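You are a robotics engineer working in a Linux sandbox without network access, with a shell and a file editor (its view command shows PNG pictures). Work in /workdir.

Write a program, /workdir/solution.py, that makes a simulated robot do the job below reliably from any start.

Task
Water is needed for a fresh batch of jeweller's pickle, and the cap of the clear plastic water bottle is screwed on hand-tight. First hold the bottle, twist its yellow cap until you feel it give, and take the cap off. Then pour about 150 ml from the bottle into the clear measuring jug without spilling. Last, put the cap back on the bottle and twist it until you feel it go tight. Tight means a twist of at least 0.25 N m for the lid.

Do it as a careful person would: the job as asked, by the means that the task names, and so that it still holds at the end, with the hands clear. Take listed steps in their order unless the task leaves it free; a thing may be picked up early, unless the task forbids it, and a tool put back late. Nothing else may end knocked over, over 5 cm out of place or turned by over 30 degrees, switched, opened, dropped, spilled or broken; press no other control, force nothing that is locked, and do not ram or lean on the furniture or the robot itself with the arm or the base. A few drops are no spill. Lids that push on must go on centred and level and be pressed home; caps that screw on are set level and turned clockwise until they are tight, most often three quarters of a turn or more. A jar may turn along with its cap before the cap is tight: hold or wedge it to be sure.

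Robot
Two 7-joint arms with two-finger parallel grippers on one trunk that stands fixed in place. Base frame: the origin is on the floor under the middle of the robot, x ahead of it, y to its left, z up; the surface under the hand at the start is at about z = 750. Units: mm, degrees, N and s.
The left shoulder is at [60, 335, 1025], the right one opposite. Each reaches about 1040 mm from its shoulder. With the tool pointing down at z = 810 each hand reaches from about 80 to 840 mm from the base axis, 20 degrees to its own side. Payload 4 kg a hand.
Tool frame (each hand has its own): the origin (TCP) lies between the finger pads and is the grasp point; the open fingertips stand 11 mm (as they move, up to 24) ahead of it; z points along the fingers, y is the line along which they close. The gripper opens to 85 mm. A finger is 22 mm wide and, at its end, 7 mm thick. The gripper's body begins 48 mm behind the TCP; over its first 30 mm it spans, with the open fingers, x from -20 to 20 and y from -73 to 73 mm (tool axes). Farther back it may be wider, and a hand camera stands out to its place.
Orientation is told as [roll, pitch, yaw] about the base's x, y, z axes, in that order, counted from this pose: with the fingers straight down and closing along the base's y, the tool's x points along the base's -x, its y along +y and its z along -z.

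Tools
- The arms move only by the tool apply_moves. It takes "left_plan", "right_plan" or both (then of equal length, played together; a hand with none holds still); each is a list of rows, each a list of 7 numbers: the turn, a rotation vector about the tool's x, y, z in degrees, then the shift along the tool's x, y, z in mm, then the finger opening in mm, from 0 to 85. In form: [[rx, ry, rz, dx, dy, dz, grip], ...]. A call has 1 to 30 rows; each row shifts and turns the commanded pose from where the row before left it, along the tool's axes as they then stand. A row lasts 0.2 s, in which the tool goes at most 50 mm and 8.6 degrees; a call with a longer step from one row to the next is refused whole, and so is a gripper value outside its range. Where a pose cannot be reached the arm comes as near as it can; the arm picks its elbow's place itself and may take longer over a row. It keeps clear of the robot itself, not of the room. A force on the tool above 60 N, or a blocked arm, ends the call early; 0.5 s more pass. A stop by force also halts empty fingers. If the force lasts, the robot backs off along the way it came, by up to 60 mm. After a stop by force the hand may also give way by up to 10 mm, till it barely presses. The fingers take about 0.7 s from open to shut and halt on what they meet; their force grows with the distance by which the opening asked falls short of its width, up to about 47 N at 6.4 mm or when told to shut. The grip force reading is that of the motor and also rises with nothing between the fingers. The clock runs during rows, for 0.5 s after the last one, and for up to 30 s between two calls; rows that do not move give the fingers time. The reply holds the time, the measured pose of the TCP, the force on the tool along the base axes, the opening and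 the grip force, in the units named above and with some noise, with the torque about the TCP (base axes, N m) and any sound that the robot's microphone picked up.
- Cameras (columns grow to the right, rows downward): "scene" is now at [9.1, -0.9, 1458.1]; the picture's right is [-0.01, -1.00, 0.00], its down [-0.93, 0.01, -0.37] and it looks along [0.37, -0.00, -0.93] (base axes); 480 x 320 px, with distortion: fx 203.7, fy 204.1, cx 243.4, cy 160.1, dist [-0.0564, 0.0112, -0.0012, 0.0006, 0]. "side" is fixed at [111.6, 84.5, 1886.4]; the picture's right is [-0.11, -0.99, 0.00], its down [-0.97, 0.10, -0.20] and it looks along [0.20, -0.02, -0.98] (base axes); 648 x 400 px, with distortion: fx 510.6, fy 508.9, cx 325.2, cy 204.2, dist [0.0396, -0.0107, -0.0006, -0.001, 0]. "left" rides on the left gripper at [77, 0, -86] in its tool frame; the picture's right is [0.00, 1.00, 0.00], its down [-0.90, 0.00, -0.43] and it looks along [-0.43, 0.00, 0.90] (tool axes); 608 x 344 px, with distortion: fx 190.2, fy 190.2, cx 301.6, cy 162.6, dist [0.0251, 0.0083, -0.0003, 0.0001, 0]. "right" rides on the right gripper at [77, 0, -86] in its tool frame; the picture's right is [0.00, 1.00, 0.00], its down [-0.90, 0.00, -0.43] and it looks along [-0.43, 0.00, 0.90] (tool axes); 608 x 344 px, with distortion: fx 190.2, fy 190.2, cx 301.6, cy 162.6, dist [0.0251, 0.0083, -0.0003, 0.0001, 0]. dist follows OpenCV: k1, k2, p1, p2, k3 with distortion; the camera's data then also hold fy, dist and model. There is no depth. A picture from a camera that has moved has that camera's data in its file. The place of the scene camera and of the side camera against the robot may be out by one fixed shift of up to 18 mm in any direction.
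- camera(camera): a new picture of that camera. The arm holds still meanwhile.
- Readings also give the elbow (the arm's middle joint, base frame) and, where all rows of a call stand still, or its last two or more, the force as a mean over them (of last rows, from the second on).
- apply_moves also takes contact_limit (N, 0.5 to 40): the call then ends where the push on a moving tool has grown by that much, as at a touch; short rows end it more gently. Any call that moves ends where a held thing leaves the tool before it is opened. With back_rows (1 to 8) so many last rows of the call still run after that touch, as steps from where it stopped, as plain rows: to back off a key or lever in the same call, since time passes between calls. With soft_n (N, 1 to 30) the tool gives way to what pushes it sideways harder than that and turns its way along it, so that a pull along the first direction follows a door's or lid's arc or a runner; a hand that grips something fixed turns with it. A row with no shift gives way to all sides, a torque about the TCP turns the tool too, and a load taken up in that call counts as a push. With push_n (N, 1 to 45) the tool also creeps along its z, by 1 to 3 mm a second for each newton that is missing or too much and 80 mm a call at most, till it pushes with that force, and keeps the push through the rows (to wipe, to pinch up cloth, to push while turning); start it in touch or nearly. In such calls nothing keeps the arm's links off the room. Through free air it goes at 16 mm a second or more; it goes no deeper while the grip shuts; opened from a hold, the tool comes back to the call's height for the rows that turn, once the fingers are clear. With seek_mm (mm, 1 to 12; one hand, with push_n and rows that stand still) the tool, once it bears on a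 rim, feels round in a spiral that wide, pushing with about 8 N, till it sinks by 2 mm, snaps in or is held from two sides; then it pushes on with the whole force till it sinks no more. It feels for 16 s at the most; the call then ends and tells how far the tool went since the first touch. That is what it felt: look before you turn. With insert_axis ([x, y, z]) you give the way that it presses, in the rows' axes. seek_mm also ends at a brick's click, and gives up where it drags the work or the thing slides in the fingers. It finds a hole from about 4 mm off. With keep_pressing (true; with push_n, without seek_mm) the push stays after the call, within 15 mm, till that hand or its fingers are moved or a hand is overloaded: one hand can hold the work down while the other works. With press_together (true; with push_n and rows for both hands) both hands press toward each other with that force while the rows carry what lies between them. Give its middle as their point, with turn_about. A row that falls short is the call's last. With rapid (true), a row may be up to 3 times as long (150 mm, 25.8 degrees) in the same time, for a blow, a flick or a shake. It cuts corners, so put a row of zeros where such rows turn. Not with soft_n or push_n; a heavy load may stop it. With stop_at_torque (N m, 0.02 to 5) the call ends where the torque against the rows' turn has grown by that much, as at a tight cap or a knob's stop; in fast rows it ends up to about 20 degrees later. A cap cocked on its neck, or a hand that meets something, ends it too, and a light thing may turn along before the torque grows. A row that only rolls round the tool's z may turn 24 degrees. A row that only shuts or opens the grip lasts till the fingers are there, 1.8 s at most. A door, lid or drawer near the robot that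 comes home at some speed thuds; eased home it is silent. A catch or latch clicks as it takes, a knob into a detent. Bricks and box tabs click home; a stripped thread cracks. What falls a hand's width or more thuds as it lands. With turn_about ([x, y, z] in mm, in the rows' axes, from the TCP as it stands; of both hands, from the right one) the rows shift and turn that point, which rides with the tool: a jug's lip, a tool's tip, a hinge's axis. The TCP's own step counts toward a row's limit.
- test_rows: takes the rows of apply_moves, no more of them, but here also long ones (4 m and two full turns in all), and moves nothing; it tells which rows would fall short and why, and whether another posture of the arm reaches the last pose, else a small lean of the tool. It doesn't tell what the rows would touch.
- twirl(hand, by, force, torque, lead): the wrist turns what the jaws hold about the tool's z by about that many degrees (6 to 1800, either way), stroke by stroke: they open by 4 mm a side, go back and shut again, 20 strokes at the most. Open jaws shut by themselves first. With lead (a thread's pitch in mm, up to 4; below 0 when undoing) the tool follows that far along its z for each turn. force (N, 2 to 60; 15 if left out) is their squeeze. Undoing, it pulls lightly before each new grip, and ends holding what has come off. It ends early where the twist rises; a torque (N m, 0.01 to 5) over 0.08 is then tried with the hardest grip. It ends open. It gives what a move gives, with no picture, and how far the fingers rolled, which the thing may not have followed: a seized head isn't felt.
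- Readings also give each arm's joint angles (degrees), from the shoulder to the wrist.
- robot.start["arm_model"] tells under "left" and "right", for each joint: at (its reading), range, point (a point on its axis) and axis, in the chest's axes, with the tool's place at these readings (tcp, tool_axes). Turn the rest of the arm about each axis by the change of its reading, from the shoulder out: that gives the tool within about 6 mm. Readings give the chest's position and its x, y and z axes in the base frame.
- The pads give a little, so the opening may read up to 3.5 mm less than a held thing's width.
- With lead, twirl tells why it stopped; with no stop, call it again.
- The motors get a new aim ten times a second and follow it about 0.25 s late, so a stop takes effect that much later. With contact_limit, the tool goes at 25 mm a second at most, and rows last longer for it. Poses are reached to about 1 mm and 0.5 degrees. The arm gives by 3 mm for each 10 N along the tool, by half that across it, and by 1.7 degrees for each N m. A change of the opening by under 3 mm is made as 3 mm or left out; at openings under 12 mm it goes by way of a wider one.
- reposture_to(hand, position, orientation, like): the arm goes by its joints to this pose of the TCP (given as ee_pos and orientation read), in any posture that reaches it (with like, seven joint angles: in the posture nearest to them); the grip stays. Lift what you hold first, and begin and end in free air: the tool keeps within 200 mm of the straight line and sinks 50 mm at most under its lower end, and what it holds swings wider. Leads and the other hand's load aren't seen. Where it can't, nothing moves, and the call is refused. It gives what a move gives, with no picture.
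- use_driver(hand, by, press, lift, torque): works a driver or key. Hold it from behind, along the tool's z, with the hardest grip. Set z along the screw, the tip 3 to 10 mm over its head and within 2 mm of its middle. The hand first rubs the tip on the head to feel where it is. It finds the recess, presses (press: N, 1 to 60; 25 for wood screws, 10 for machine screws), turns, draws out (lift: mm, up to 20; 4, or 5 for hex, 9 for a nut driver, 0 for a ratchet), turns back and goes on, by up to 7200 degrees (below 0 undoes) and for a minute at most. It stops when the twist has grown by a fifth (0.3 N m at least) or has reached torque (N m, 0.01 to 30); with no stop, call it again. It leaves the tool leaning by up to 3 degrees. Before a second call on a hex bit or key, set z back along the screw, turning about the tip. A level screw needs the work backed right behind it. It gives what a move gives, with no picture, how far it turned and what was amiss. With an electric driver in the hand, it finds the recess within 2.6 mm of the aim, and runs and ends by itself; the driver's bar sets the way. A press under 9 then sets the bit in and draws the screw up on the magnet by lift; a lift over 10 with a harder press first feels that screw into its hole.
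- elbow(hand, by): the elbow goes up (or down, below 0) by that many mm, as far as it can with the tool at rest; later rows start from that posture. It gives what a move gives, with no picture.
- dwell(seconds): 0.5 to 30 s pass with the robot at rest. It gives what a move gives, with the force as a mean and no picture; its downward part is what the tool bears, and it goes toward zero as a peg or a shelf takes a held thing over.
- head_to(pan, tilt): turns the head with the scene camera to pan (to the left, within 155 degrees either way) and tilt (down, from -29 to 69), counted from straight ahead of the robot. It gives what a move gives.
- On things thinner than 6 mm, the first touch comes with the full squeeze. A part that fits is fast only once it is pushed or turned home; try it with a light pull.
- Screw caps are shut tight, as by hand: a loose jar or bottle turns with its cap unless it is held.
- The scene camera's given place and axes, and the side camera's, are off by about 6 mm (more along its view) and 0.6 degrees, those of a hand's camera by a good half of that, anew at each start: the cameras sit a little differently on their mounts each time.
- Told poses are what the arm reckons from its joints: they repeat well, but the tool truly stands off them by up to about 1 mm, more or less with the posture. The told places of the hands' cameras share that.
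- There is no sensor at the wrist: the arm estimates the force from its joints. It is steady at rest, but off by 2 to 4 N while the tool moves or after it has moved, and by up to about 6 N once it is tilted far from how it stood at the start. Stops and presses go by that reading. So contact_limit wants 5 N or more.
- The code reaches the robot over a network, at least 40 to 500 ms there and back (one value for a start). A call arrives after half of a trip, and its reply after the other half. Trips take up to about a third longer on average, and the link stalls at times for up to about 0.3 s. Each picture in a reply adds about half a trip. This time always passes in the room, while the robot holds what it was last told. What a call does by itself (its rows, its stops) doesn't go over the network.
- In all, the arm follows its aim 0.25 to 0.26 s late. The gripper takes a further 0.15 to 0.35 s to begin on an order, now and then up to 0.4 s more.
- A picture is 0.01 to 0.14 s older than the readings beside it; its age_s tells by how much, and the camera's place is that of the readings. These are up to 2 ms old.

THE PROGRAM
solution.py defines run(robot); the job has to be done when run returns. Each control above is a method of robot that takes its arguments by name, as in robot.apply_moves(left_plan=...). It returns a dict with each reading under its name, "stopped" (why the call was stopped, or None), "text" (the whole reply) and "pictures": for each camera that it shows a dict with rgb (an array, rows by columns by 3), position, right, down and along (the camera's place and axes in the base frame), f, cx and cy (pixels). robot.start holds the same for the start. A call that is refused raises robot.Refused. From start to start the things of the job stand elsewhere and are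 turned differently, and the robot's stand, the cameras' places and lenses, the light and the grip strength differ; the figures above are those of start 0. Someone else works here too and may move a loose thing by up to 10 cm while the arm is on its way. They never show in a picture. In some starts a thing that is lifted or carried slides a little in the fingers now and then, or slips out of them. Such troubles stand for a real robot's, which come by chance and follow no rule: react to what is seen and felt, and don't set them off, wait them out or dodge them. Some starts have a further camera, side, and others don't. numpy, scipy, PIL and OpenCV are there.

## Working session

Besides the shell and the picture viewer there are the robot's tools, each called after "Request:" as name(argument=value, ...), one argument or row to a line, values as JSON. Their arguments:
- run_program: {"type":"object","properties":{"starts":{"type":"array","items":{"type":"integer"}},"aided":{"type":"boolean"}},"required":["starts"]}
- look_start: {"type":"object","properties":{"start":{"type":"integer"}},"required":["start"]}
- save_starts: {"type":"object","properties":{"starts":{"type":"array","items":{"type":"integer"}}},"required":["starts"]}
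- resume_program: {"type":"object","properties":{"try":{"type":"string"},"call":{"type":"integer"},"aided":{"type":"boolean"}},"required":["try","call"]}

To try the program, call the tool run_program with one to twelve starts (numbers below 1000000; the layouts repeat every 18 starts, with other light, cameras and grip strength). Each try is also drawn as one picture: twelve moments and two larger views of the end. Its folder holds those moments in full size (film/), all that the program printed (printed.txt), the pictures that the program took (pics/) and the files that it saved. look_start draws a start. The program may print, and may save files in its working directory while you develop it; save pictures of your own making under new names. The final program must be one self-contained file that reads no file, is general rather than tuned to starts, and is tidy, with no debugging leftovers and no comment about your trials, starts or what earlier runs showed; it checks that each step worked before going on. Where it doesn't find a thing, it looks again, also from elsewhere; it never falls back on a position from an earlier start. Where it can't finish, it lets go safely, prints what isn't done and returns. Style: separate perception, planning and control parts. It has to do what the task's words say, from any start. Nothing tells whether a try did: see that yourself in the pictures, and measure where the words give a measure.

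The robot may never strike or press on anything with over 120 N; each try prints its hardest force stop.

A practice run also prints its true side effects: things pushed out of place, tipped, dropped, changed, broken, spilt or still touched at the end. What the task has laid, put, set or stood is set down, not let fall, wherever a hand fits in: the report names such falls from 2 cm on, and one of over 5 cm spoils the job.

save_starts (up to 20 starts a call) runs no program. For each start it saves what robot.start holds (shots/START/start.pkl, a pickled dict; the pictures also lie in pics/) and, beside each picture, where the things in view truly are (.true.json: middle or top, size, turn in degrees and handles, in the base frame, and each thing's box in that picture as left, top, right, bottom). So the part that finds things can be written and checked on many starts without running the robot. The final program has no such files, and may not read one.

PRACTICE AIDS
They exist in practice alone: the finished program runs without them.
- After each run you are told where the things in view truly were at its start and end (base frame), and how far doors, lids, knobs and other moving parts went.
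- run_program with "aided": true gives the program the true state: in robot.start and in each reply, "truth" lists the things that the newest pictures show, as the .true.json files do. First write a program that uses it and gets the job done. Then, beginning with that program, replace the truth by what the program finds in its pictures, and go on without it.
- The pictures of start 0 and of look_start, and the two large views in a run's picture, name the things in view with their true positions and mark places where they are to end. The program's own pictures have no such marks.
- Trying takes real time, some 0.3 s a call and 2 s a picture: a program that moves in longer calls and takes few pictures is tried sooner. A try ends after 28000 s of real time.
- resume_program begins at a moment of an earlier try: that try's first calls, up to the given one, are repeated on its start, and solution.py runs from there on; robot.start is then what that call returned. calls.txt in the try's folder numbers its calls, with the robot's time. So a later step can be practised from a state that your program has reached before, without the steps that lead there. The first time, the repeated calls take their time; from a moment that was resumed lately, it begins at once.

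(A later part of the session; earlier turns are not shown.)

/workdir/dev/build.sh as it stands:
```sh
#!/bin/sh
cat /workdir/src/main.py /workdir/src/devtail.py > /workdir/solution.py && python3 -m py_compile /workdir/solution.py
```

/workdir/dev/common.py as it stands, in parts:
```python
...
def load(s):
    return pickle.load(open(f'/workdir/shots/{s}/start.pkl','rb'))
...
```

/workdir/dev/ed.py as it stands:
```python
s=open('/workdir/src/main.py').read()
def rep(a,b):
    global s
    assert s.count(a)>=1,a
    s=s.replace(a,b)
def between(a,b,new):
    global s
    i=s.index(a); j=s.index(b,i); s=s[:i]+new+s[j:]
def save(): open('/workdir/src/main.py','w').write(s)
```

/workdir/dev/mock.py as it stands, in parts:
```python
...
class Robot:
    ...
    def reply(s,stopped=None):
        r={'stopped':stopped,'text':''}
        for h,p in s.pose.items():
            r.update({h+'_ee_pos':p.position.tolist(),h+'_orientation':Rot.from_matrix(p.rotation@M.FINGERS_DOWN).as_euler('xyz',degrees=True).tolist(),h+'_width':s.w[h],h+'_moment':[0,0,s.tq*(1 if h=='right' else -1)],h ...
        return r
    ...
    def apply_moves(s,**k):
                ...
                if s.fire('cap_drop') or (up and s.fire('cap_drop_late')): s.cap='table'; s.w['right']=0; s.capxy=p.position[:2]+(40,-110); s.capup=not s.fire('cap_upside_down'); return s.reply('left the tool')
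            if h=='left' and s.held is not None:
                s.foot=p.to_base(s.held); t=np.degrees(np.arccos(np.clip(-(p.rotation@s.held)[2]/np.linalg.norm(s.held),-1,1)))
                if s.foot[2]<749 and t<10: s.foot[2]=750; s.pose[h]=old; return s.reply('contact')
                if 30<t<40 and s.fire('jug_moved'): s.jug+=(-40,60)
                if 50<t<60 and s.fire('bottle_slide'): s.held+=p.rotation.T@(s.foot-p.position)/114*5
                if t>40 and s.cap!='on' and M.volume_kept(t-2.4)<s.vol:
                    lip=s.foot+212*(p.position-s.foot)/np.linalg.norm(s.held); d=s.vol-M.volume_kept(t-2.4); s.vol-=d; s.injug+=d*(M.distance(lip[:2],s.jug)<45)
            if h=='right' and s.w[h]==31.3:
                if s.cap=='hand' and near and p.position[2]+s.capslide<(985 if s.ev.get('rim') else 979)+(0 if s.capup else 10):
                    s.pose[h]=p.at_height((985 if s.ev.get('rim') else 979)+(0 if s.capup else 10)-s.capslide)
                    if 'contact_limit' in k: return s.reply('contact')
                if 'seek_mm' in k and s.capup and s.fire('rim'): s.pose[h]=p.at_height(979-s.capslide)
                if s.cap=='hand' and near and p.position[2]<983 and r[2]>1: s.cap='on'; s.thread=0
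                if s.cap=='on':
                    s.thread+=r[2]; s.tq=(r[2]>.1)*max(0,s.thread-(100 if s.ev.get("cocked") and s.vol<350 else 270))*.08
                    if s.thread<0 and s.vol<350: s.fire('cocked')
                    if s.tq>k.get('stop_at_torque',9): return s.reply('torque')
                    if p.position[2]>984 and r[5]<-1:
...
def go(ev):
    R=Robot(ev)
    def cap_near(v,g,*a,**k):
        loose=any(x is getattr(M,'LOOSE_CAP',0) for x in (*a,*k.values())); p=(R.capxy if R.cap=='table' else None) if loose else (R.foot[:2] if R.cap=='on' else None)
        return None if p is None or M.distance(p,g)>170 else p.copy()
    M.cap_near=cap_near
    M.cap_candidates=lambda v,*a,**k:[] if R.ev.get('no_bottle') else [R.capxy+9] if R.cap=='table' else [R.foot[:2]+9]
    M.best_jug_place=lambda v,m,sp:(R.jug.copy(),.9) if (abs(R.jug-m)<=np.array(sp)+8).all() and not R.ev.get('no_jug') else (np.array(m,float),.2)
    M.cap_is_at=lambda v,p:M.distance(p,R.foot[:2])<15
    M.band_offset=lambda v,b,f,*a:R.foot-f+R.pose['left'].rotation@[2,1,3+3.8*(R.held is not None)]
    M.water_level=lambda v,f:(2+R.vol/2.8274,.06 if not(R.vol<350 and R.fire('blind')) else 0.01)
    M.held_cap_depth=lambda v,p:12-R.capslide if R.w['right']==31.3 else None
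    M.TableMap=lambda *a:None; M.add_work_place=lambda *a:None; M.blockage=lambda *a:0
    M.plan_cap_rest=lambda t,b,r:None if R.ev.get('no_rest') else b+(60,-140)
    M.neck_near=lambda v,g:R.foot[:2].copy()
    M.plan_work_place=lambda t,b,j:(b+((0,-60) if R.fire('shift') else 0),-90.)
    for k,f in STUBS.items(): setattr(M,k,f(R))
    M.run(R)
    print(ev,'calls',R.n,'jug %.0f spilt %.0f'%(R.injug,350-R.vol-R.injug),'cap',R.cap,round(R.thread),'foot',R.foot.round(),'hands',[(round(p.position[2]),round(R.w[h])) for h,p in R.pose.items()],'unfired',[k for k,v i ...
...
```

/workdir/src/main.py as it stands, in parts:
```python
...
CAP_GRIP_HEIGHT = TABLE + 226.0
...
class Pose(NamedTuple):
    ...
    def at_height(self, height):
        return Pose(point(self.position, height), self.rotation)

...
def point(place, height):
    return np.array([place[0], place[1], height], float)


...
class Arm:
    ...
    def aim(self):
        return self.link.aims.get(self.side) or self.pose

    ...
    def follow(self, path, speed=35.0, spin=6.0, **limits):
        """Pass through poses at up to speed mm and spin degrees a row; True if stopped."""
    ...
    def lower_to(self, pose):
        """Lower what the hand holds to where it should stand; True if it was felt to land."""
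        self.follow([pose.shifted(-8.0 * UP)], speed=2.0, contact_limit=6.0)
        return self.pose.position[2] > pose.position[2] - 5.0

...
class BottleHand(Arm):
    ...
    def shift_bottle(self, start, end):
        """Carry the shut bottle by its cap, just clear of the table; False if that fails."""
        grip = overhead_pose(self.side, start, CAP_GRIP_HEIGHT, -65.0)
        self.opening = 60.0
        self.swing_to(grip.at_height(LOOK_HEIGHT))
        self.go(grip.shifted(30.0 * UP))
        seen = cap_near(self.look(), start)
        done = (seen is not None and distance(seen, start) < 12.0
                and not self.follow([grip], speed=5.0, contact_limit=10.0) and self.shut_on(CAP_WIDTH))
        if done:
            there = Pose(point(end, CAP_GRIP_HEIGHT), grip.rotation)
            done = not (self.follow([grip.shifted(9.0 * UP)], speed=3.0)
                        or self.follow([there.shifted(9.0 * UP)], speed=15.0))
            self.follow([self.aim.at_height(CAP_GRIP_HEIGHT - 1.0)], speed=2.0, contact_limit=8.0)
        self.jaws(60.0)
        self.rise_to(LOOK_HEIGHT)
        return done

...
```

```bash
cd /workdir/src && cat > /tmp/e.py <<'E'
from ed import *
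rep("            self.follow([self.aim.at_height(CAP_GRIP_HEIGHT - 1.0)], speed=2.0, contact_limit=8.0)\n","            self.lower_to(self.aim.at_height(CAP_GRIP_HEIGHT))\n")
save()
E
PYTHONPATH=../dev python3 /tmp/e.py; cd ../dev; python3 - <<'E'
s=open('mock.py').read()
s=s.replace("else b+(60,-140)","else M.Pose(M.point(b+(60,-140),773),r)")
s=s.replace("            if h=='right' and s.w[h]==31.3:\n","            if h=='right' and s.w[h]==31.3:\n                if p.position[2]<772.5 and 'contact_limit' in k: return s.reply('contact')\n")
open('mock.py','w').write(s)
E
python3 mock.py 2>&1 | cut -c1-130; ./build.sh
```

```text
{} calls 124 jug 150 spilt 0 cap on 280 foot [300. 150. 750.] hands [(1130, 85), (1080, 46)] unfired []
{'shift': 1} calls 154 jug 150 spilt 0 cap on 280 foot [300. 150. 750.] hands [(1050, 60), (1080, 46)] unfired []
{'bottle_moved': 1} calls 141 jug 150 spilt 0 cap on 280 foot [330. 100. 750.] hands [(1130, 85), (1080, 46)] unfired []
{'jug_moved': 1} calls 148 jug 150 spilt 0 cap on 280 foot [300. 150. 750.] hands [(1130, 85), (1080, 46)] unfired []
{'jug_moved': 2} calls 148 jug 150 spilt 0 cap on 280 foot [300. 150. 750.] hands [(1130, 85), (1080, 46)] unfired []
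{'bottle_slide': 1} calls 145 jug 150 spilt 0 cap on 280 foot [300. 150. 750.] hands [(1130, 85), (1080, 46)] unfired []
{'bottle_slide': 5} calls 145 jug 150 spilt 0 cap on 280 foot [300. 150. 750.] hands [(1130, 85), (1080, 46)] unfired []
{'cap_slide': 1, 'rim': 1} calls 129 jug 150 spilt 0 cap on 280 foot [300. 150. 750.] hands [(1130, 85), (1080, 46)] unfired []
{'blind': 9} calls 140 jug 141 spilt 0 cap on 280 foot [300. 150. 750.] hands [(1130, 85), (1080, 46)] unfired ['blind']
{'cocked': 1} calls 171 jug 150 spilt 0 cap on 280 foot [300. 150. 750.] hands [(1130, 85), (1080, 46)] unfired []
{'cap_drop': 1} calls 125 jug 150 spilt 0 cap on 280 foot [300. 150. 750.] hands [(1130, 85), (1080, 46)] unfired []
{'cap_drop_late': 1} calls 143 jug 150 spilt 0 cap on 280 foot [300. 150. 750.] hands [(1130, 85), (1080, 46)] unfired []
{'cap_slide_far': 2} calls 146 jug 150 spilt 0 cap on 280 foot [300. 150. 750.] hands [(1130, 85), (1080, 46)] unfired []
{'no_rest': 1} calls 110 jug 150 spilt 0 cap on 280 foot [300. 150. 750.] hands [(1130, 85), (1080, 46)] unfired ['no_rest']
Not done: screwing the cap on (the cap did not go on straight)
{'cap_drop': 1, 'cap_upside_down': 1} calls 223 jug 150 spilt 0 cap table -120 foot [300. 150. 750.] hands [(1130, 85), (1080, 46)
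Not done: taking the cap off, pouring and capping (the jug was not found)
{'no_jug': 1} calls 30 jug 0 spilt 0 cap on 270 foot [300. 150. 750.] hands [(1141, 85), (1080, 46)] unfired ['no_jug']
Not done: taking the cap off, pouring and capping (the bottle was not found)
{'no_bottle': 1} calls 20 jug 0 spilt 0 cap on 270 foot [300. 150. 750.] hands [(1130, 85), (1080, 46)] unfired ['no_bottle']
```

Request:
run_program(
  starts=[4,9,10,11,13,14],
  aided=true,
)

```text
start 4: the program ran to its end; ended at 304 s after 135 calls; force stops 0; side effects: none; picture: runs/014_start4/film.png
truly, at the start (base frame, mm): water bottle middle [215.0, 186.0, 856.0], turned -17.0 degrees; measuring jug middle [248.0, -26.0, 822.0], turned 99.0 degrees; lid middle [215.0, 186.0, 960.0], turned -17.0 degrees; butane can middle [413.0, 450.0, 833.0], turned 90.0 degrees; lilac case lid middle [522.0, 154.0, 822.0], turned to -0.0 degrees (shut 0.0, open 105.0); steel heat shield middle [538.0, 5.0, 785.0], turned 90.0 degrees; lilac case middle [521.0, 154.0, 784.0], turned 90.0 degrees; ring cone middle [433.0, 550.0, 789.0], turned 90.0 degrees; third hand swivel middle [640.0, -21.0, 818.0], turned to 0.0 degrees (shut -80.0, open 80.0); torch igniter button middle [665.0, 325.0, 897.0], slid to -0.0 (shut 0.0, open 5.0); quench bowl middle [555.0, -125.0, 773.0], turned 90.0 degrees; third hand arm middle [660.0, -51.0, 818.0], turned to 0.0 degrees (shut -25.0, open 50.0); torch gas knob middle [665.0, 350.0, 875.0], turned to 0.0 degrees (shut 0.0, open 120.0); third hand jaw middle [670.0, -89.0, 826.0], turned to -0.0 degrees (shut 0.0, open 10.0); third hand stand middle [640.0, -21.0, 781.0], turned 90.0 degrees; vice jaw middle [574.0, 690.0,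 803.0], slid to 0.0 (shut 0.0, open 38.0)
truly, at the end (base frame, mm): water bottle middle [216.0, 185.0, 856.0], turned -19.0 degrees; measuring jug middle [248.0, -26.0, 822.0], turned 99.0 degrees; lid middle [216.0, 185.0, 960.0], turned 100.0 degrees; butane can middle [413.0, 450.0, 833.0], turned 90.0 degrees; flux brush middle [484.0, -239.0, 753.0], turned 94.0 degrees; brush pot middle [510.0, -380.0, 792.0], turned 90.0 degrees; quench bowl middle [555.0, -125.0, 773.0], turned 90.0 degrees; flux dish middle [570.0, -250.0, 760.0], turned 90.0 degrees; lilac case lid middle [522.0, 154.0, 822.0], turned to -0.0 degrees (shut 0.0, open 105.0)
truly, parts that move: lilac case lid turns from 0 (shut) to 105 (open) degrees: -0 at the start, -0 to -0 on the way, -0 at the end; third hand swivel turns from -80 (shut) to 80 (open) degrees: 0 at the start, 0 to 0 on the way, 0 at the end; torch igniter button slides from 0 (shut) to 5 (open) mm: -0 at the start, -0 to -0 on the way, -0 at the end; third hand arm turns from -25 (shut) to 50 (open) degrees: 0 at the start, 0 to 0 on the way, 0 at the end; torch gas knob turns from 0 (shut) to 120 (open) degrees: 0 at the start, 0 to 0 on the way, 0 at the end; third hand jaw turns from 0 (shut) to 10 (open) degrees: -0 at the start, -0 to -0 on the way, -0 at the end; vice jaw slides from 0 (shut) to 38 (open) mm: 0 at the start, 0 to 0 on the way, 0 at the end

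start 9: the program ran to its end; ended at 173 s after 78 calls; force stops 0; side effects: none; picture: runs/014_start9/film.png
truly, at the start (base frame, mm): water bottle middle [384.0, 240.0, 856.0], turned 34.0 degrees; measuring jug middle [263.0, -344.0, 822.0], turned 20.0 degrees; lid middle [384.0, 240.0, 960.0], turned 34.0 degrees; butane can middle [405.0, 400.0, 833.0], turned 90.0 degrees; lilac case lid middle [522.0, 104.0, 822.0], turned to -0.0 degrees (shut 0.0, open 105.0); steel heat shield middle [539.0, -45.0, 785.0], turned 90.0 degrees; torch igniter button middle [665.0, 275.0, 897.0], slid to -0.0 (shut 0.0, open 5.0); torch gas knob middle [665.0, 300.0, 875.0], turned to 0.0 degrees (shut 0.0, open 120.0); lilac case middle [521.0, 104.0, 784.0], turned 90.0 degrees; third hand swivel middle [640.0, -71.0, 818.0], turned to 0.0 degrees (shut -80.0, open 80.0); third hand arm middle [660.0, -101.0, 818.0], turned to 0.0 degrees (shut -25.0, open 50.0)
truly, at the end (base frame, mm): water bottle middle [364.0, 203.0, 856.0], turned 34.0 degrees; measuring jug middle [263.0, -344.0, 822.0], turned 20.0 degrees; butane can middle [405.0, 400.0, 833.0], turned 90.0 degrees; bench lamp middle [610.0, -526.0, 985.0], turned 90.0 degrees; brush pot middle [510.0, -430.0, 792.0], turned 90.0 degrees; torch igniter button middle [665.0, 275.0, 897.0], slid to -0.0 (shut 0.0, open 5.0); ring cone middle [425.0, 500.0, 789.0], turned 90.0 degrees; lilac case lid middle [522.0, 104.0, 822.0], turned to -0.0 degrees (shut 0.0, open 105.0); torch gas knob middle [665.0, 300.0, 875.0], turned to 0.0 degrees (shut 0.0, open 120.0)
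truly, parts that move: lilac case lid turns from 0 (shut) to 105 (open) degrees: -0 at the start, -0 to -0 on the way, -0 at the end; torch igniter button slides from 0 (shut) to 5 (open) mm: -0 at the start, -0 to -0 on the way, -0 at the end; torch gas knob turns from 0 (shut) to 120 (open) degrees: 0 at the start, 0 to 0 on the way, 0 at the end; third hand swivel turns from -80 (shut) to 80 (open) degrees: 0 at the start, 0 to 0 on the way, 0 at the end; third hand arm turns from -25 (shut) to 50 (open) degrees: 0 at the start, 0 to 0 on the way, 0 at the end; lamp button slides from 0 (shut) to 3 (open) mm: -0 at the start, -0 to -0 on the way, -0 at the end
Not done: pouring the water (the left hand did not get to [ 354.  209. 1040.])
Not done: screwing the cap on (the left hand did not get to [354. 209. 941.])

start 10: the program ran to its end; ended at 354 s after 130 calls; force stops 0; side effects: none; picture: runs/014_start10/film.png
truly, at the start (base frame, mm): water bottle middle [281.0, 185.0, 856.0], turned -121.0 degrees; measuring jug middle [288.0, -413.0, 822.0], turned -18.0 degrees; lid middle [281.0, 185.0, 960.0], turned -121.0 degrees; torch igniter button middle [665.0, 225.0, 897.0], slid to -0.0 (shut 0.0, open 5.0); lilac case lid middle [522.0, 53.0, 822.0], turned to -0.0 degrees (shut 0.0, open 105.0); butane can middle [545.0, 350.0, 833.0], turned 90.0 degrees; torch gas knob middle [665.0, 250.0, 875.0], turned to 0.0 degrees (shut 0.0, open 120.0); lilac case middle [522.0, 53.0, 784.0], turned 90.0 degrees; butane blowtorch middle [665.0, 209.0, 821.0], turned 90.0 degrees; steel heat shield middle [539.0, -95.0, 785.0], turned 90.0 degrees; ring cone middle [565.0, 450.0, 789.0], turned 90.0 degrees
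truly, at the end (base frame, mm): water bottle middle [282.0, 184.0, 856.0], turned -118.0 degrees; measuring jug middle [288.0, -413.0, 822.0], turned -18.0 degrees; lid middle [282.0, 184.0, 960.0], turned -26.0 degrees; bench lamp middle [610.0, -576.0, 985.0], turned 90.0 degrees; brush pot middle [510.0, -480.0, 792.0], turned 90.0 degrees; butane can middle [545.0, 350.0, 833.0], turned 90.0 degrees
truly, parts that move: torch igniter button slides from 0 (shut) to 5 (open) mm: -0 at the start, -0 to -0 on the way, -0 at the end; lilac case lid turns from 0 (shut) to 105 (open) degrees: -0 at the start, -0 to -0 on the way, -0 at the end; torch gas knob turns from 0 (shut) to 120 (open) degrees: 0 at the start, 0 to 0 on the way, 0 at the end; third hand swivel turns from -80 (shut) to 80 (open) degrees: 0 at the start, 0 to 0 on the way, 0 at the end; third hand arm turns from -25 (shut) to 50 (open) degrees: 0 at the start, 0 to 0 on the way, 0 at the end; third hand jaw turns from 0 (shut) to 10 (open) degrees: -0 at the start, -0 to -0 on the way, -0 at the end; lamp button slides from 0 (shut) to 3 (open) mm: -0 at the start, -0 to -0 on the way, -0 at the end

start 11: the program ran to its end; ended at 422 s after 200 calls; force stops 0; side effects: none; picture: runs/014_start11/film.png
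truly, at the start (base frame, mm): water bottle middle [433.0, 112.0, 856.0], turned 22.0 degrees; measuring jug middle [353.0, -286.0, 822.0], turned 151.0 degrees; lid middle [433.0, 112.0, 960.0], turned 22.0 degrees; steel heat shield middle [589.0, -45.0, 785.0], turned 90.0 degrees; quench bowl middle [605.0, -175.0, 773.0], turned 90.0 degrees; flux brush middle [534.0, -289.0, 753.0], turned 94.0 degrees; third hand swivel middle [690.0, -71.0, 818.0], turned to 0.0 degrees (shut -80.0, open 80.0); third hand jaw middle [720.0, -139.0, 826.0], turned to -0.0 degrees (shut 0.0, open 10.0); third hand arm middle [710.0, -101.0, 818.0], turned to 0.0 degrees (shut -25.0, open 50.0); lilac case lid middle [572.0, 103.0, 822.0], turned to -0.0 degrees (shut 0.0, open 105.0); flux dish middle [620.0, -300.0, 760.0], turned 90.0 degrees
truly, at the end (base frame, mm): water bottle middle [412.0, 113.0, 856.0], turned 26.0 degrees; measuring jug middle [353.0, -286.0, 822.0], turned 151.0 degrees; lid middle [412.0, 113.0, 960.0], turned 146.0 degrees; brush pot middle [560.0, -430.0, 792.0], turned 90.0 degrees; bench lamp middle [660.0, -526.0, 985.0], turned 90.0 degrees; butane can middle [456.0, 400.0, 833.0], turned 90.0 degrees; lilac case lid middle [572.0, 103.0, 822.0], turned to -0.0 degrees (shut 0.0, open 105.0); lamp button middle [614.0, -566.0, 776.0], slid to -0.0 (shut 0.0, open 3.0); flux brush middle [534.0, -289.0, 753.0], turned 94.0 degrees; lilac case middle [572.0, 103.0, 784.0], turned 90.0 degrees; flux dish middle [620.0, -300.0, 760.0], turned 90.0 degrees
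truly, parts that move: third hand swivel turns from -80 (shut) to 80 (open) degrees: 0 at the start, 0 to 0 on the way, 0 at the end; third hand jaw turns from 0 (shut) to 10 (open) degrees: -0 at the start, -0 to -0 on the way, -0 at the end; third hand arm turns from -25 (shut) to 50 (open) degrees: 0 at the start, 0 to 0 on the way, 0 at the end; lilac case lid turns from 0 (shut) to 105 (open) degrees: -0 at the start, -0 to -0 on the way, -0 at the end; lamp button slides from 0 (shut) to 3 (open) mm: -0 at the start, -0 to -0 on the way, -0 at the end; torch igniter button slides from 0 (shut) to 5 (open) mm: -0 at the start, -0 to -0 on the way, -0 at the end; torch gas knob turns from 0 (shut) to 120 (open) degrees: 0 at the start, 0 to 0 on the way, 0 at the end
Not done: screwing the cap on (the cap did not go tight)

start 13: the program ran to its end; ended at 336 s after 143 calls; force stops 0; side effects: none; picture: runs/014_start13/film.png
truly, at the start (base frame, mm): water bottle middle [398.0, 84.0, 856.0], turned -70.0 degrees; measuring jug middle [385.0, -107.0, 822.0], turned -52.0 degrees; lid middle [398.0, 84.0, 960.0], turned -70.0 degrees; steel heat shield middle [589.0, -95.0, 785.0], turned 90.0 degrees; lilac case lid middle [572.0, 53.0, 822.0], turned to -0.0 degrees (shut 0.0, open 105.0); torch igniter button middle [715.0, 225.0, 897.0], slid to -0.0 (shut 0.0, open 5.0); third hand swivel middle [690.0, -121.0, 818.0], turned to 0.0 degrees (shut -80.0, open 80.0); quench bowl middle [605.0, -225.0, 773.0], turned 90.0 degrees; third hand arm middle [710.0, -151.0, 818.0], turned to 0.0 degrees (shut -25.0, open 50.0); torch gas knob middle [715.0, 250.0, 875.0], turned to 0.0 degrees (shut 0.0, open 120.0); third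 hand jaw middle [720.0, -189.0, 826.0], turned to -0.0 degrees (shut 0.0, open 10.0); butane can middle [620.0, 350.0, 833.0], turned 90.0 degrees; lilac case middle [572.0, 53.0, 784.0], turned 90.0 degrees; flux brush middle [534.0, -339.0, 753.0], turned 94.0 degrees; third hand stand middle [690.0, -122.0, 781.0], turned 90.0 degrees; butane blowtorch middle [715.0, 209.0, 821.0], turned 90.0 degrees
truly, at the end (base frame, mm): water bottle middle [400.0, 85.0, 856.0], turned -74.0 degrees; measuring jug middle [385.0, -107.0, 822.0], turned -52.0 degrees; lid middle [400.0, 85.0, 960.0], turned 52.0 degrees; flux brush middle [534.0, -339.0, 753.0], turned 94.0 degrees; lilac case lid middle [572.0, 53.0, 822.0], turned to -0.0 degrees (shut 0.0, open 105.0); quench bowl middle [605.0, -225.0, 773.0], turned 90.0 degrees; torch igniter button middle [715.0, 225.0, 897.0], slid to -0.0 (shut 0.0, open 5.0); brush pot middle [560.0, -480.0, 792.0], turned 90.0 degrees; steel heat shield middle [589.0, -95.0, 785.0], turned 90.0 degrees; flux dish middle [620.0, -350.0, 760.0], turned 90.0 degrees; butane can middle [620.0, 350.0, 833.0], turned 90.0 degrees; torch gas knob middle [715.0, 250.0, 875.0], turned to 0.0 degrees (shut 0.0, open 120.0); lilac case middle [572.0, 53.0, 784.0], turned 90.0 degrees; third hand jaw middle [720.0, -189.0, 826.0], turned to -0.0 degrees (shut 0.0, open 10.0); third hand swivel middle [690.0, -121.0, 818.0], turned to 0.0 degrees (shut -80.0, open 80.0); third hand arm middle [710.0, -151.0, 818.0], turned to 0.0 degrees (shut -25.0, open 50.0)
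truly, parts that move: lilac case lid turns from 0 (shut) to 105 (open) degrees: -0 at the start, -0 to -0 on the way, -0 at the end; torch igniter button slides from 0 (shut) to 5 (open) mm: -0 at the start, -0 to -0 on the way, -0 at the end; third hand swivel turns from -80 (shut) to 80 (open) degrees: 0 at the start, 0 to 0 on the way, 0 at the end; third hand arm turns from -25 (shut) to 50 (open) degrees: 0 at the start, 0 to 0 on the way, 0 at the end; torch gas knob turns from 0 (shut) to 120 (open) degrees: 0 at the start, 0 to 0 on the way, 0 at the end; third hand jaw turns from 0 (shut) to 10 (open) degrees: -0 at the start, -0 to -0 on the way, -0 at the end

start 14: the program ran to its end; ended at 327 s after 143 calls; force stops 0; side effects: none; picture: runs/014_start14/film.png
truly, at the start (base frame, mm): water bottle middle [421.0, 310.0, 856.0], turned 97.0 degrees; measuring jug middle [362.0, -18.0, 822.0], turned 41.0 degrees; lid middle [421.0, 310.0, 960.0], turned 97.0 degrees; butane can middle [530.0, 388.0, 833.0], turned 90.0 degrees
truly, at the end (base frame, mm): water bottle middle [421.0, 309.0, 856.0], turned 98.0 degrees; measuring jug middle [362.0, -18.0, 822.0], turned 41.0 degrees; lid middle [421.0, 309.0, 960.0], turned -143.0 degrees; butane can middle [530.0, 388.0, 833.0], turned 90.0 degrees; torch igniter button middle [715.0, 225.0, 897.0], slid to -0.0 (shut 0.0, open 5.0); torch gas knob middle [715.0, 250.0, 875.0], turned to 0.0 degrees (shut 0.0, open 120.0); ring cone middle [550.0, 488.0, 789.0], turned 90.0 degrees; lilac case lid middle [572.0, 53.0, 822.0], turned to -0.0 degrees (shut 0.0, open 105.0); butane blowtorch middle [715.0, 209.0, 821.0], turned 90.0 degrees; flux brush middle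 [534.0, -339.0, 753.0], turned 94.0 degrees; steel heat shield middle [589.0, -95.0, 785.0], turned 90.0 degrees; quench bowl middle [605.0, -225.0, 773.0], turned 90.0 degrees; lilac case middle [572.0, 53.0, 784.0], turned 90.0 degrees; vice jaw middle [624.0, 590.0, 803.0], slid to 0.0 (shut 0.0, open 38.0); wide silver ring middle [740.0, 330.0, 760.0], turned 90.0 degrees; silver ingot middle [740.0, 380.0, 760.0], turned 170.0 degrees
truly, parts that move: lilac case lid turns from 0 (shut) to 105 (open) degrees: -0 at the start, -0 to -0 on the way, -0 at the end; third hand swivel turns from -80 (shut) to 80 (open) degrees: 0 at the start, 0 to 0 on the way, 0 at the end; torch igniter button slides from 0 (shut) to 5 (open) mm: -0 at the start, -0 to -0 on the way, -0 at the end; torch gas knob turns from 0 (shut) to 120 (open) degrees: 0 at the start, 0 to 0 on the way, 0 at the end; vice jaw slides from 0 (shut) to 38 (open) mm: 0 at the start, 0 to 0 on the way, 0 at the end; third hand arm turns from -25 (shut) to 50 (open) degrees: 0 at the start, 0 to 0 on the way, 0 at the end; third hand jaw turns from 0 (shut) to 10 (open) degrees: -0 at the start, -0 to -0 on the way, -0 at the end
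```

```bash
cd /workdir; sed -n '/# loosen/,$p' runs/014_start9/log.txt | cut -c1-150 | tail -32; cd dev; python3 slip.py 014
```

```text
52 R apply1  t=115 p 353.5 209.2 976.9 o 0.1 -0.1 176.5 F 0.1 1.3 -1.6 M -0.12 -0.02 -0.13 w 31.5 q 77 49 42 51 -30 89 -49 | M 0.06 w 58.3
53 R apply17  t=119 p 353.1 209.9 978.4 o 0 0 -53.5 F -1.7 0 -3.6 M 0.09 0 -0.18 w 31.5 q 67 46 14 50 -10 85 71 | M 0.21 w 58.3
54 R apply1  t=121 p 353.8 209.6 979.4 o 0.1 0.1 -53.4 F 0.7 1.1 -0.7 M -0.07 0.17 -0.11 w 46.4 q 67 46 14 50 -10 85 71 | M 0.19 w 58.3
55 R apply9  t=123 p 353.1 209.5 979 o 0 -0.2 176.6 F -1.1 1.2 0.6 M -0.23 -0.08 -0.02 w 46.4 q 78 49 44 51 -32 89 -49 | M 0.05 w 58.3
56 R apply1  t=125 p 353 209.2 979 o 0.1 -0.1 176.7 F -1.7 0.3 0.3 M -0.11 -0.17 -0.07 w 31.5 q 78 49 43 51 -32 89 -48 | M 0.18 w 58.3
57 R apply1  t=125 p 353.2 209.2 979.1 o 0.1 -0.2 176.7 F -2.5 0.3 -0.2 M -0.15 -0.18 -0.08 w 31.5 q 77 49 43 51 -31 89 -49 | M 0.14 w 58.3
58 R apply17  t=129 p 353.1 209 980.5 o 0 0 -53.3 F -2.2 0.8 0.8 M -0.25 -0.17 -0.17 w 31.5 q 68 46 16 50 -12 85 72 | M 0.23 w 58.3
59 cam right bottle 353 209 856 y33 t0 jug 248 -349 822 y20 t0 lid 354 209 965 y63 t0
60 R apply8 contact=10 t=132 p 353.1 209 995.4 o 0 0 -53.4 F -0.1 1.3 -1.5 M -0.32 -0.01 -0.21 w 31.5 q 68 46 16 48 -12 88 71 | M 0.26 w 58.3
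      # cap rest [313.7 58.7 773.0]
61 R apply30  t=139 p 313.5 58.1 794.5 o 0 -0.1 -53.4 F 0.1 0.9 0.7 M -0.08 0.04 -0.08 w 31.5 q 66 40 14 102 -14 40 82 | M 0.27 w 58.3
62 R apply14 contact=6 t=142 p 313.1 58.2 773.5 o 0 -0.1 -53.4 F 0.2 1.7 1.4 M -0.26 0.06 0.04 w 31.5 q 65 42 13 103 -15 37 83 | M 0.26 w 58.3
      >> stopped in row 13 (right hand): the force on the tool changed by as much as was asked; the commanded pose now lies on the row's line, as far 
63 R apply1  t=144 p 314.1 58.2 773.4 o 0 -0.1 -53.4 F 0 2.5 1.7 M -0.37 0 -0.01 w 46.4 q 65 42 13 103 -15 37 83 | M 0.19 w 58.3
64 R apply14  t=147 p 313.6 57.8 1049.5 o 0 0 -53.4 F -0.7 2.1 -0.2 M -0.29 -0.1 -0.16 w 46.4 q 68 22 18 80 -6 80 76 | M 0.19 w 58.3
65 R repos  t=153 p 280.3 -534.8 1080.2 o -0.3 -0.1 -179.8 F 0 1.2 0.7 M -0.25 -0.05 -0.05 w 46.4 q -29 -1 14 102 0 80 43 | M 0.15 w 58.3
66 L apply5  t=154 p 353.2 209.8 864.6 o 0.3 75.2 105.4 F -2 0.5 -2.2 M -0.24 -0.03 0.14 w 58.3 q -44 59 -7 137 110 -63 13 | M -0.04 w 46.4
67 cam left bottle 353 209 857 y33 t0 jug 248 -349 822 y20 t0 lid 314 58 756 y63 t0
      # level 116.5 0.0611 323.7 [0.0 0.0 0.0]
68 cam right bottle 353 209 857 y33 t0 jug 248 -349 822 y20 t0 lid 314 58 756 y63 t0
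      # jug check right 0.796 0.765
69 L apply3  t=156 p 353.5 208.3 874.5 o 0.3 75.1 105.5 F -1.9 0 -3.7 M -0.14 -0.09 0.02 w 60.8 q -44 57 -8 138 110 -64 12 | M -0.05 w 46.4
70 L apply9  t=158 p 353.3 207.8 940.7 o -0.6 75.1 104.2 F -1.9 -1.2 -0.9 M -0.29 -0.02 0.08 w 31.2 q -44 43 -9 139 113 -69 -0 | M 0.0 w 46.4
      >> stopped in row 4 (left hand): the held thing left the tool; the commanded pose is now the measured one
71 L apply13  t=161 p 354.8 208.8 948.6 o -6.5 75.9 98.8 F 4 0.3 17.1 M -0.17 -0.73 0.07 w 27.2 q -45 43 -10 139 113 -70 0 | M 0.0 w 46.4
72 L apply1  t=162 p 354.4 207.8 948.4 o -3.5 76 101.7 F 8.7 1.3 40.1 M -0.31 -1.29 0 w 27.2 q -45 43 -9 139 113 -70 -0 | M 0.0 w 46.4
73 L apply14  t=165 p 354.7 207.3 948.4 o -3.4 75.8 101.8 F 8.1 1.2 37.5 M -0.19 -1.24 0.09 w 27.2 q -45 42 -10 139 113 -69 -0 | M 0.02 w 46.4
74 L apply1  t=166 p 354.5 208 948.2 o -1.6 76.5 103.5 F 9.6 1.8 41.8 M -0.09 -1.36 0.14 w 27.2 q -45 43 -9 139 113 -70 -0 | M 0.01 w 46.4
75 R repos  t=167 p 280.1 -535 1080.2 o -0.3 -0.1 -179.8 F 1 0.4 0.4 M -0.14 0.12 0 w 46.4 q -29 -1 14 102 0 80 43 | M 0.15 w 27.2
76 L apply1  t=169 p 351.3 210.1 925.5 o 8.6 73.1 112.9 F -2.2 -0.2 -1 M 0.02 0.04 0.14 w 85.1 q -44 44 -8 139 114 -67 -2 | M -0.06 w 46.4
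77 L apply15  t=172 p 332.6 312.8 1118.2 o 8.3 72.8 112.6 F -2.4 0.3 -1 M -0.11 -0.17 0.22 w 85.1 q -55 16 -1 119 131 -103 -37 | M -0.03 w 46.4
78 L apply1  t=173 p 325.6 315.4 1129.2 o -0.6 75.2 104.4 F -2.2 -0.3 -2.9 M -0.3 -0.19 0.12 w 85.1 q -56 15 -1 120 130 -105 -34 | M -0.02 w 46.4
014_start10 
014_start11 61 lid slid [ 0.2 -2.7  0.2] w31.5 t0; 70 bottle slid [-2.9  0.1  1.7] w59.1 t0; 106 bottle slid [-8.4  0.   0.4] w58.4 t4; 116 bottle slid [ 0.1  0.7 -3.6] w58.1 t5; 119 bottle slid [-0.  -0.  -5.7] w58.1 t4
014_start13 
014_start14 
014_start4 
014_start9 71 bottle slid [-8.4 -2.5 -0. ] w27.2 t3; 74 bottle slid [ 0.  -2.4 -1.6] w27.2 t3
```

```bash
cd /workdir; for s in 4 10 11 13 14; do echo == $s; grep -E '#' runs/014_start$s/log.txt | grep -E 'poured|sighted right|cap rest|set on|sought|stroke|neck' | tr -d '#' | tr -s ' ' | tr '\n' ';'; echo; done; grep '# twist' runs/014_start11/log.txt | awk '{printf "%s ", $3}'
```

```text
== 4
 sighted right [215.3 185.5] [-3.0 -0.6]; cap rest [356.2 104.7 773.0]; poured 97.5 corr 2.24; poured 149.9 corr 2.16; neck 0.213; neck 0.254; sighted right [215.2 185.3] [-1.9 -0.1]; sighted right [356.0 107.3] [-4.0 -1.4]; set on 3 -0.9; stroke 130.0 0.06; stroke 274.0 0.655;
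== 10
 sighted right [280.8 183.9] [-2.4 -0.6]; cap rest [280.4 24.5 773.0]; poured 114.5 corr 1.45; poured 147.0 corr 1.71; neck 0.181; neck 0.218; sighted right [281.0 184.3] [-1.7 -0.7]; sighted right [282.1 24.7] [-1.2 -1.8]; set on -0.5 -2.4; stroke 130.0 -0.265; stroke 274.0 0.755;
== 11
 sighted right [414.4 110.9] [-0.5 0.1]; cap rest [354.2 -28.9 773.0]; poured 104.6 corr 2.17; poured 149.9 corr 2.02; neck 0.168; neck 0.179; sighted right [413.6 113.7] [0.9 0.4]; sighted right [354.4 -27.3] [0.8 -0.3]; set on 0.75 -0.75; stroke 132.0 0.135; stroke 272.0 0.185; stroke 274.1 0.03; stroke 275.8 0.065; stroke 277.4 0.005; stroke 279.6 -0.095; stroke 280.9 0.175;
== 13
 sighted right [397.5 83.4] [4.9 -1.7]; cap rest [269.1 33.1 773.0]; poured 108.8 corr 1.78; poured 151.2 corr 1.61; neck 0.176; neck 0.185; sighted right [398.4 83.7] [6.0 -1.7]; sighted right [267.9 32.5] [6.8 -3.5]; set on -2.5 -4.6; stroke 130.0 0.05; stroke 278.0 0.965;
== 14
 sighted right [361.4 209.7] [1.8 0.6]; cap rest None; poured 107.4 corr 2.26; poured 152.7 corr 1.98; neck 0.17; neck 0.238; sighted right [361.5 209.4] [2.0 0.4]; set on -1 -4.2; stroke 130.0 -0.095; stroke 274.0 0.73;
0.235 0.135 0.24 0.24 0.365 0.415 0.305 0.185 0.03 0.065 0.005 -0.095 0.175 
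```

```bash
cd /workdir; sed -n '/# set on/,$p' runs/014_start11/log.txt | grep -v '^ *#' | sed -E 's/ q .*\| M/ | ML/; s/stopped in row/stop/; s/\(right hand\): //; s/; the commanded.*//' | cut -c1-140 | head -44; python3 - <<'E'
import json
R=json.load(open('/workdir/runs/014_start9/rec.json'))
print([(r['n'],r['r']['left_grip_force'],r['r']['left_width']) for r in R[65:72]])
E
```

```text
153 R apply30 stop_at=0.4 t=350 p 414 114.4 979.1 o -0.1 0.2 178.6 F 1.3 -2 5.3 M 0.53 0.16 -0.06 w 31.1 | ML 0.21 w 58.4
154 R apply3 stop_at=0.4 t=351 p 414 114.2 979 o -0.1 0.1 166.6 F 2.2 -3.1 4.9 M 0.71 0.32 0.02 w 31.1 | ML 0.0 w 58.4
155 R apply1  t=352 p 414.1 114.1 979 o -0.2 0.1 164.6 F 0.4 -2.9 5.6 M 0.43 0.06 -0.13 w 31.1 | ML 0.05 w 58.4
156 R apply1  t=354 p 414.3 114.1 978.9 o -0.1 0.1 164.7 F -0.3 -2.6 0.8 M 0.46 -0.05 -0.15 w 46.5 | ML 0.07 w 58.4
157 R apply9  t=356 p 413.3 114 975 o 0.1 0.2 -63 F 0.9 -0.5 -0.2 M 0.35 0.08 0.17 w 46.5 | ML 0.06 w 58.4
158 R apply1  t=358 p 413.6 113.9 974.8 o 0.1 0.2 -63.2 F 0 -0.8 0 M 0.44 -0.03 0.1 w 31.1 | ML 0.03 w 58.4
159 R apply1  t=359 p 413.6 113.9 974.9 o 0.1 0.2 -63.2 F 0 -0.8 0.1 M 0.41 -0.02 0.09 w 31.1 | ML 0.06 w 58.4
160 R apply30 stop_at=0.4 t=367 p 414 113.4 974.2 o -0.1 -0.1 178.6 F -0.8 -1.9 0.4 M 0.44 0.03 0.17 w 31.1 | ML 0.0 w 58.4
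161 R apply3 stop_at=0.4 t=368 p 413.8 113.4 974.2 o 0 -0.2 167.1 F -1 -2.1 2.3 M 0.59 -0.3 0.3 w 31.1 | ML -0.21 w 58.4
162 R apply1  t=369 p 414 113.6 973.9 o -0.1 -0.2 165.2 F 0 -2.4 0.7 M 0.46 -0.08 0.27 w 31.1 | ML -0.24 w 58.4
163 R apply1  t=370 p 413.9 113.5 974.2 o 0 -0.2 163.3 F -0.2 -2.6 0.9 M 0.33 -0.27 0.49 w 31.1 | ML -0.27 w 58.4
164 R apply1  t=371 p 413.9 113.6 974 o 0 -0.2 161.6 F 1.2 -0.8 0.5 M 0.17 0.16 0.56 w 31.1 | ML -0.3 w 58.4
165 R apply1  t=372 p 413.9 113.4 974.2 o 0 -0.2 159.3 F 0.1 -1.9 -0.1 M 0.59 0.03 0.35 w 31.1 | ML -0.29 w 58.4
166 R apply1  t=373 p 414 113.5 973.9 o 0 -0.2 157.6 F 1.2 -2 -1.6 M 0.61 0.17 0.16 w 31.1 | ML -0.24 w 58.4
167 R apply1  t=375 p 414.1 113.6 974.6 o 0 -0.2 156.5 F 1.3 -1.3 0.9 M 0.38 0.2 -0.08 w 45.8 | ML 0.18 w 58.4
168 R apply9  t=378 p 414 113.9 978 o 0.1 0.1 -63.4 F 0.2 -1.8 -0.1 M 0.5 0.04 0.07 w 45.8 | ML 0.16 w 58.4
169 R apply1  t=379 p 413.5 113.8 977.5 o 0 0.1 -63.5 F -0.3 -2.3 -0.3 M 0.52 0.07 0.07 w 31.5 | ML 0.25 w 58.4
170 R apply1  t=380 p 413.5 113.8 977.5 o 0 0.1 -63.5 F -0.1 -2.2 -0.5 M 0.51 0.04 0.08 w 31.5 | ML 0.23 w 58.4
171 R apply30 stop_at=0.4 t=382 p 413.3 113.6 977.5 o 0 0.1 -65.5 F -0.4 -3.4 -0.9 M 0.67 -0.06 0.13 w 31.5 | ML 0.22 w 58.4
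      >> stop 3 the torque grew by the amount asked
172 R apply1  t=383 p 413.3 113.6 977.5 o 0 0 -65.5 F -0.2 -3.4 -1.1 M 0.71 -0.09 0.02 w 46.5 | ML 0.31 w 58.4
173 R apply1  t=384 p 413.4 113.6 976.6 o 0 0 -63.7 F -1.2 -2.6 0 M 0.57 -0.07 0.2 w 46.5 | ML 0.31 w 58.4
174 R apply1  t=385 p 413.2 113.6 977.3 o 0 0.1 -63.7 F -0.7 -2.7 -0.7 M 0.5 0.09 0.12 w 31.1 | ML 0.31 w 58.4
175 R apply1  t=386 p 413.2 113.5 977.4 o 0 0.1 -63.7 F -0.6 -2.8 -0.7 M 0.51 0.1 0.15 w 31.1 | ML 0.29 w 58.4
176 R apply30 stop_at=0.4 t=387 p 412.7 113.6 977.4 o 0 0 -65.1 F 0.6 -0.9 0 M 0.2 0.31 0.09 w 31.1 | ML 0.1 w 58.4
      >> stop 2 the torque grew by the amount asked
177 R apply1  t=388 p 412.8 113.6 977.3 o 0 0 -65.1 F 1 -0.7 -0.1 M 0.2 0.33 -0.07 w 46.5 | ML 0.23 w 58.4
178 R apply1  t=389 p 412.9 113.5 977.4 o 0 0 -63.6 F 0.7 0.1 -1 M 0.09 0.14 -0.08 w 46.5 | ML 0.23 w 58.4
179 R apply1  t=391 p 412.8 113.5 977.3 o 0 0 -63.6 F 0.7 0.1 -0.8 M 0.1 0.18 -0.11 w 31.1 | ML 0.24 w 58.4
180 R apply1  t=392 p 412.8 113.5 977.3 o 0 0 -63.6 F 0.7 0.2 -0.9 M 0.07 0.17 -0.13 w 31.1 | ML 0.23 w 58.4
181 R apply30 stop_at=0.4 t=393 p 412.6 113.8 977.2 o 0 0 -65 F 1.3 -0.1 -1.1 M 0.46 0.15 -0.1 w 31.1 | ML 0.25 w 58.4
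      >> stop 2 the torque grew by the amount asked
182 R apply1  t=395 p 412.6 113.8 977.3 o 0 0 -65 F 0.5 -1.2 -1.3 M 0.43 0.15 -0.01 w 46.5 | ML 0.18 w 58.4
183 R apply1  t=395 p 412.7 113.8 977.4 o 0 0 -63.6 F 0.8 -2.3 -1.2 M 0.72 0.21 0.04 w 46.5 | ML 0.16 w 58.4
184 R apply1  t=397 p 412.7 113.7 977.3 o 0 0 -63.3 F 0.4 -1 -1.5 M 0.38 0.2 0.13 w 31.1 | ML 0.12 w 58.4
185 R apply1  t=398 p 412.7 113.7 977.3 o 0 0 -63.3 F 0.4 -0.9 -1.3 M 0.38 0.18 0.12 w 31.1 | ML 0.14 w 58.4
186 R apply30 stop_at=0.4 t=399 p 412.1 113.7 977.3 o 0 -0.1 -65.6 F 1 -0.9 -1 M 0.53 0.24 0.02 w 31.1 | ML 0.23 w 58.4
      >> stop 3 the torque grew by the amount asked
187 R apply1  t=400 p 412.1 113.7 977.3 o 0 0 -65.6 F 0.8 -1.4 -1 M 0.53 0.21 0.01 w 46.5 | ML 0.24 w 58.4
188 R apply1  t=401 p 412.2 113.7 977.5 o 0 -0.1 -63.4 F -0.2 -0.7 -0.7 M 0.38 0.16 0.05 w 46.5 | ML 0.26 w 58.4
189 R apply1  t=403 p 412.2 113.7 977.5 o 0 -0.1 -63.4 F -0.2 -0.9 -1 M 0.4 0.18 0.06 w 31.1 | ML 0.3 w 58.4
190 R apply1  t=404 p 412.2 113.7 977.5 o 0 0 -63.4 F -0.3 -0.9 -1 M 0.38 0.16 0.05 w 31.1 | ML 0.25 w 58.4
191 R apply30 stop_at=0.4 t=405 p 411.2 113.5 977.5 o 0 -0.1 -64.7 F -0.6 -1.2 1.4 M 0.31 -0.05 0.09 w 31.1 | ML -0.06 w 58.4
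      >> stop 2 the torque grew by the amount asked
[(66, 46.2, 58.3), (67, 46.2, 58.3), (68, 46.2, 58.3), (69, 1.3, 60.8), (70, 46.4, 31.2), (71, 46.9, 27.2), (72, 46.5, 27.2)]
```

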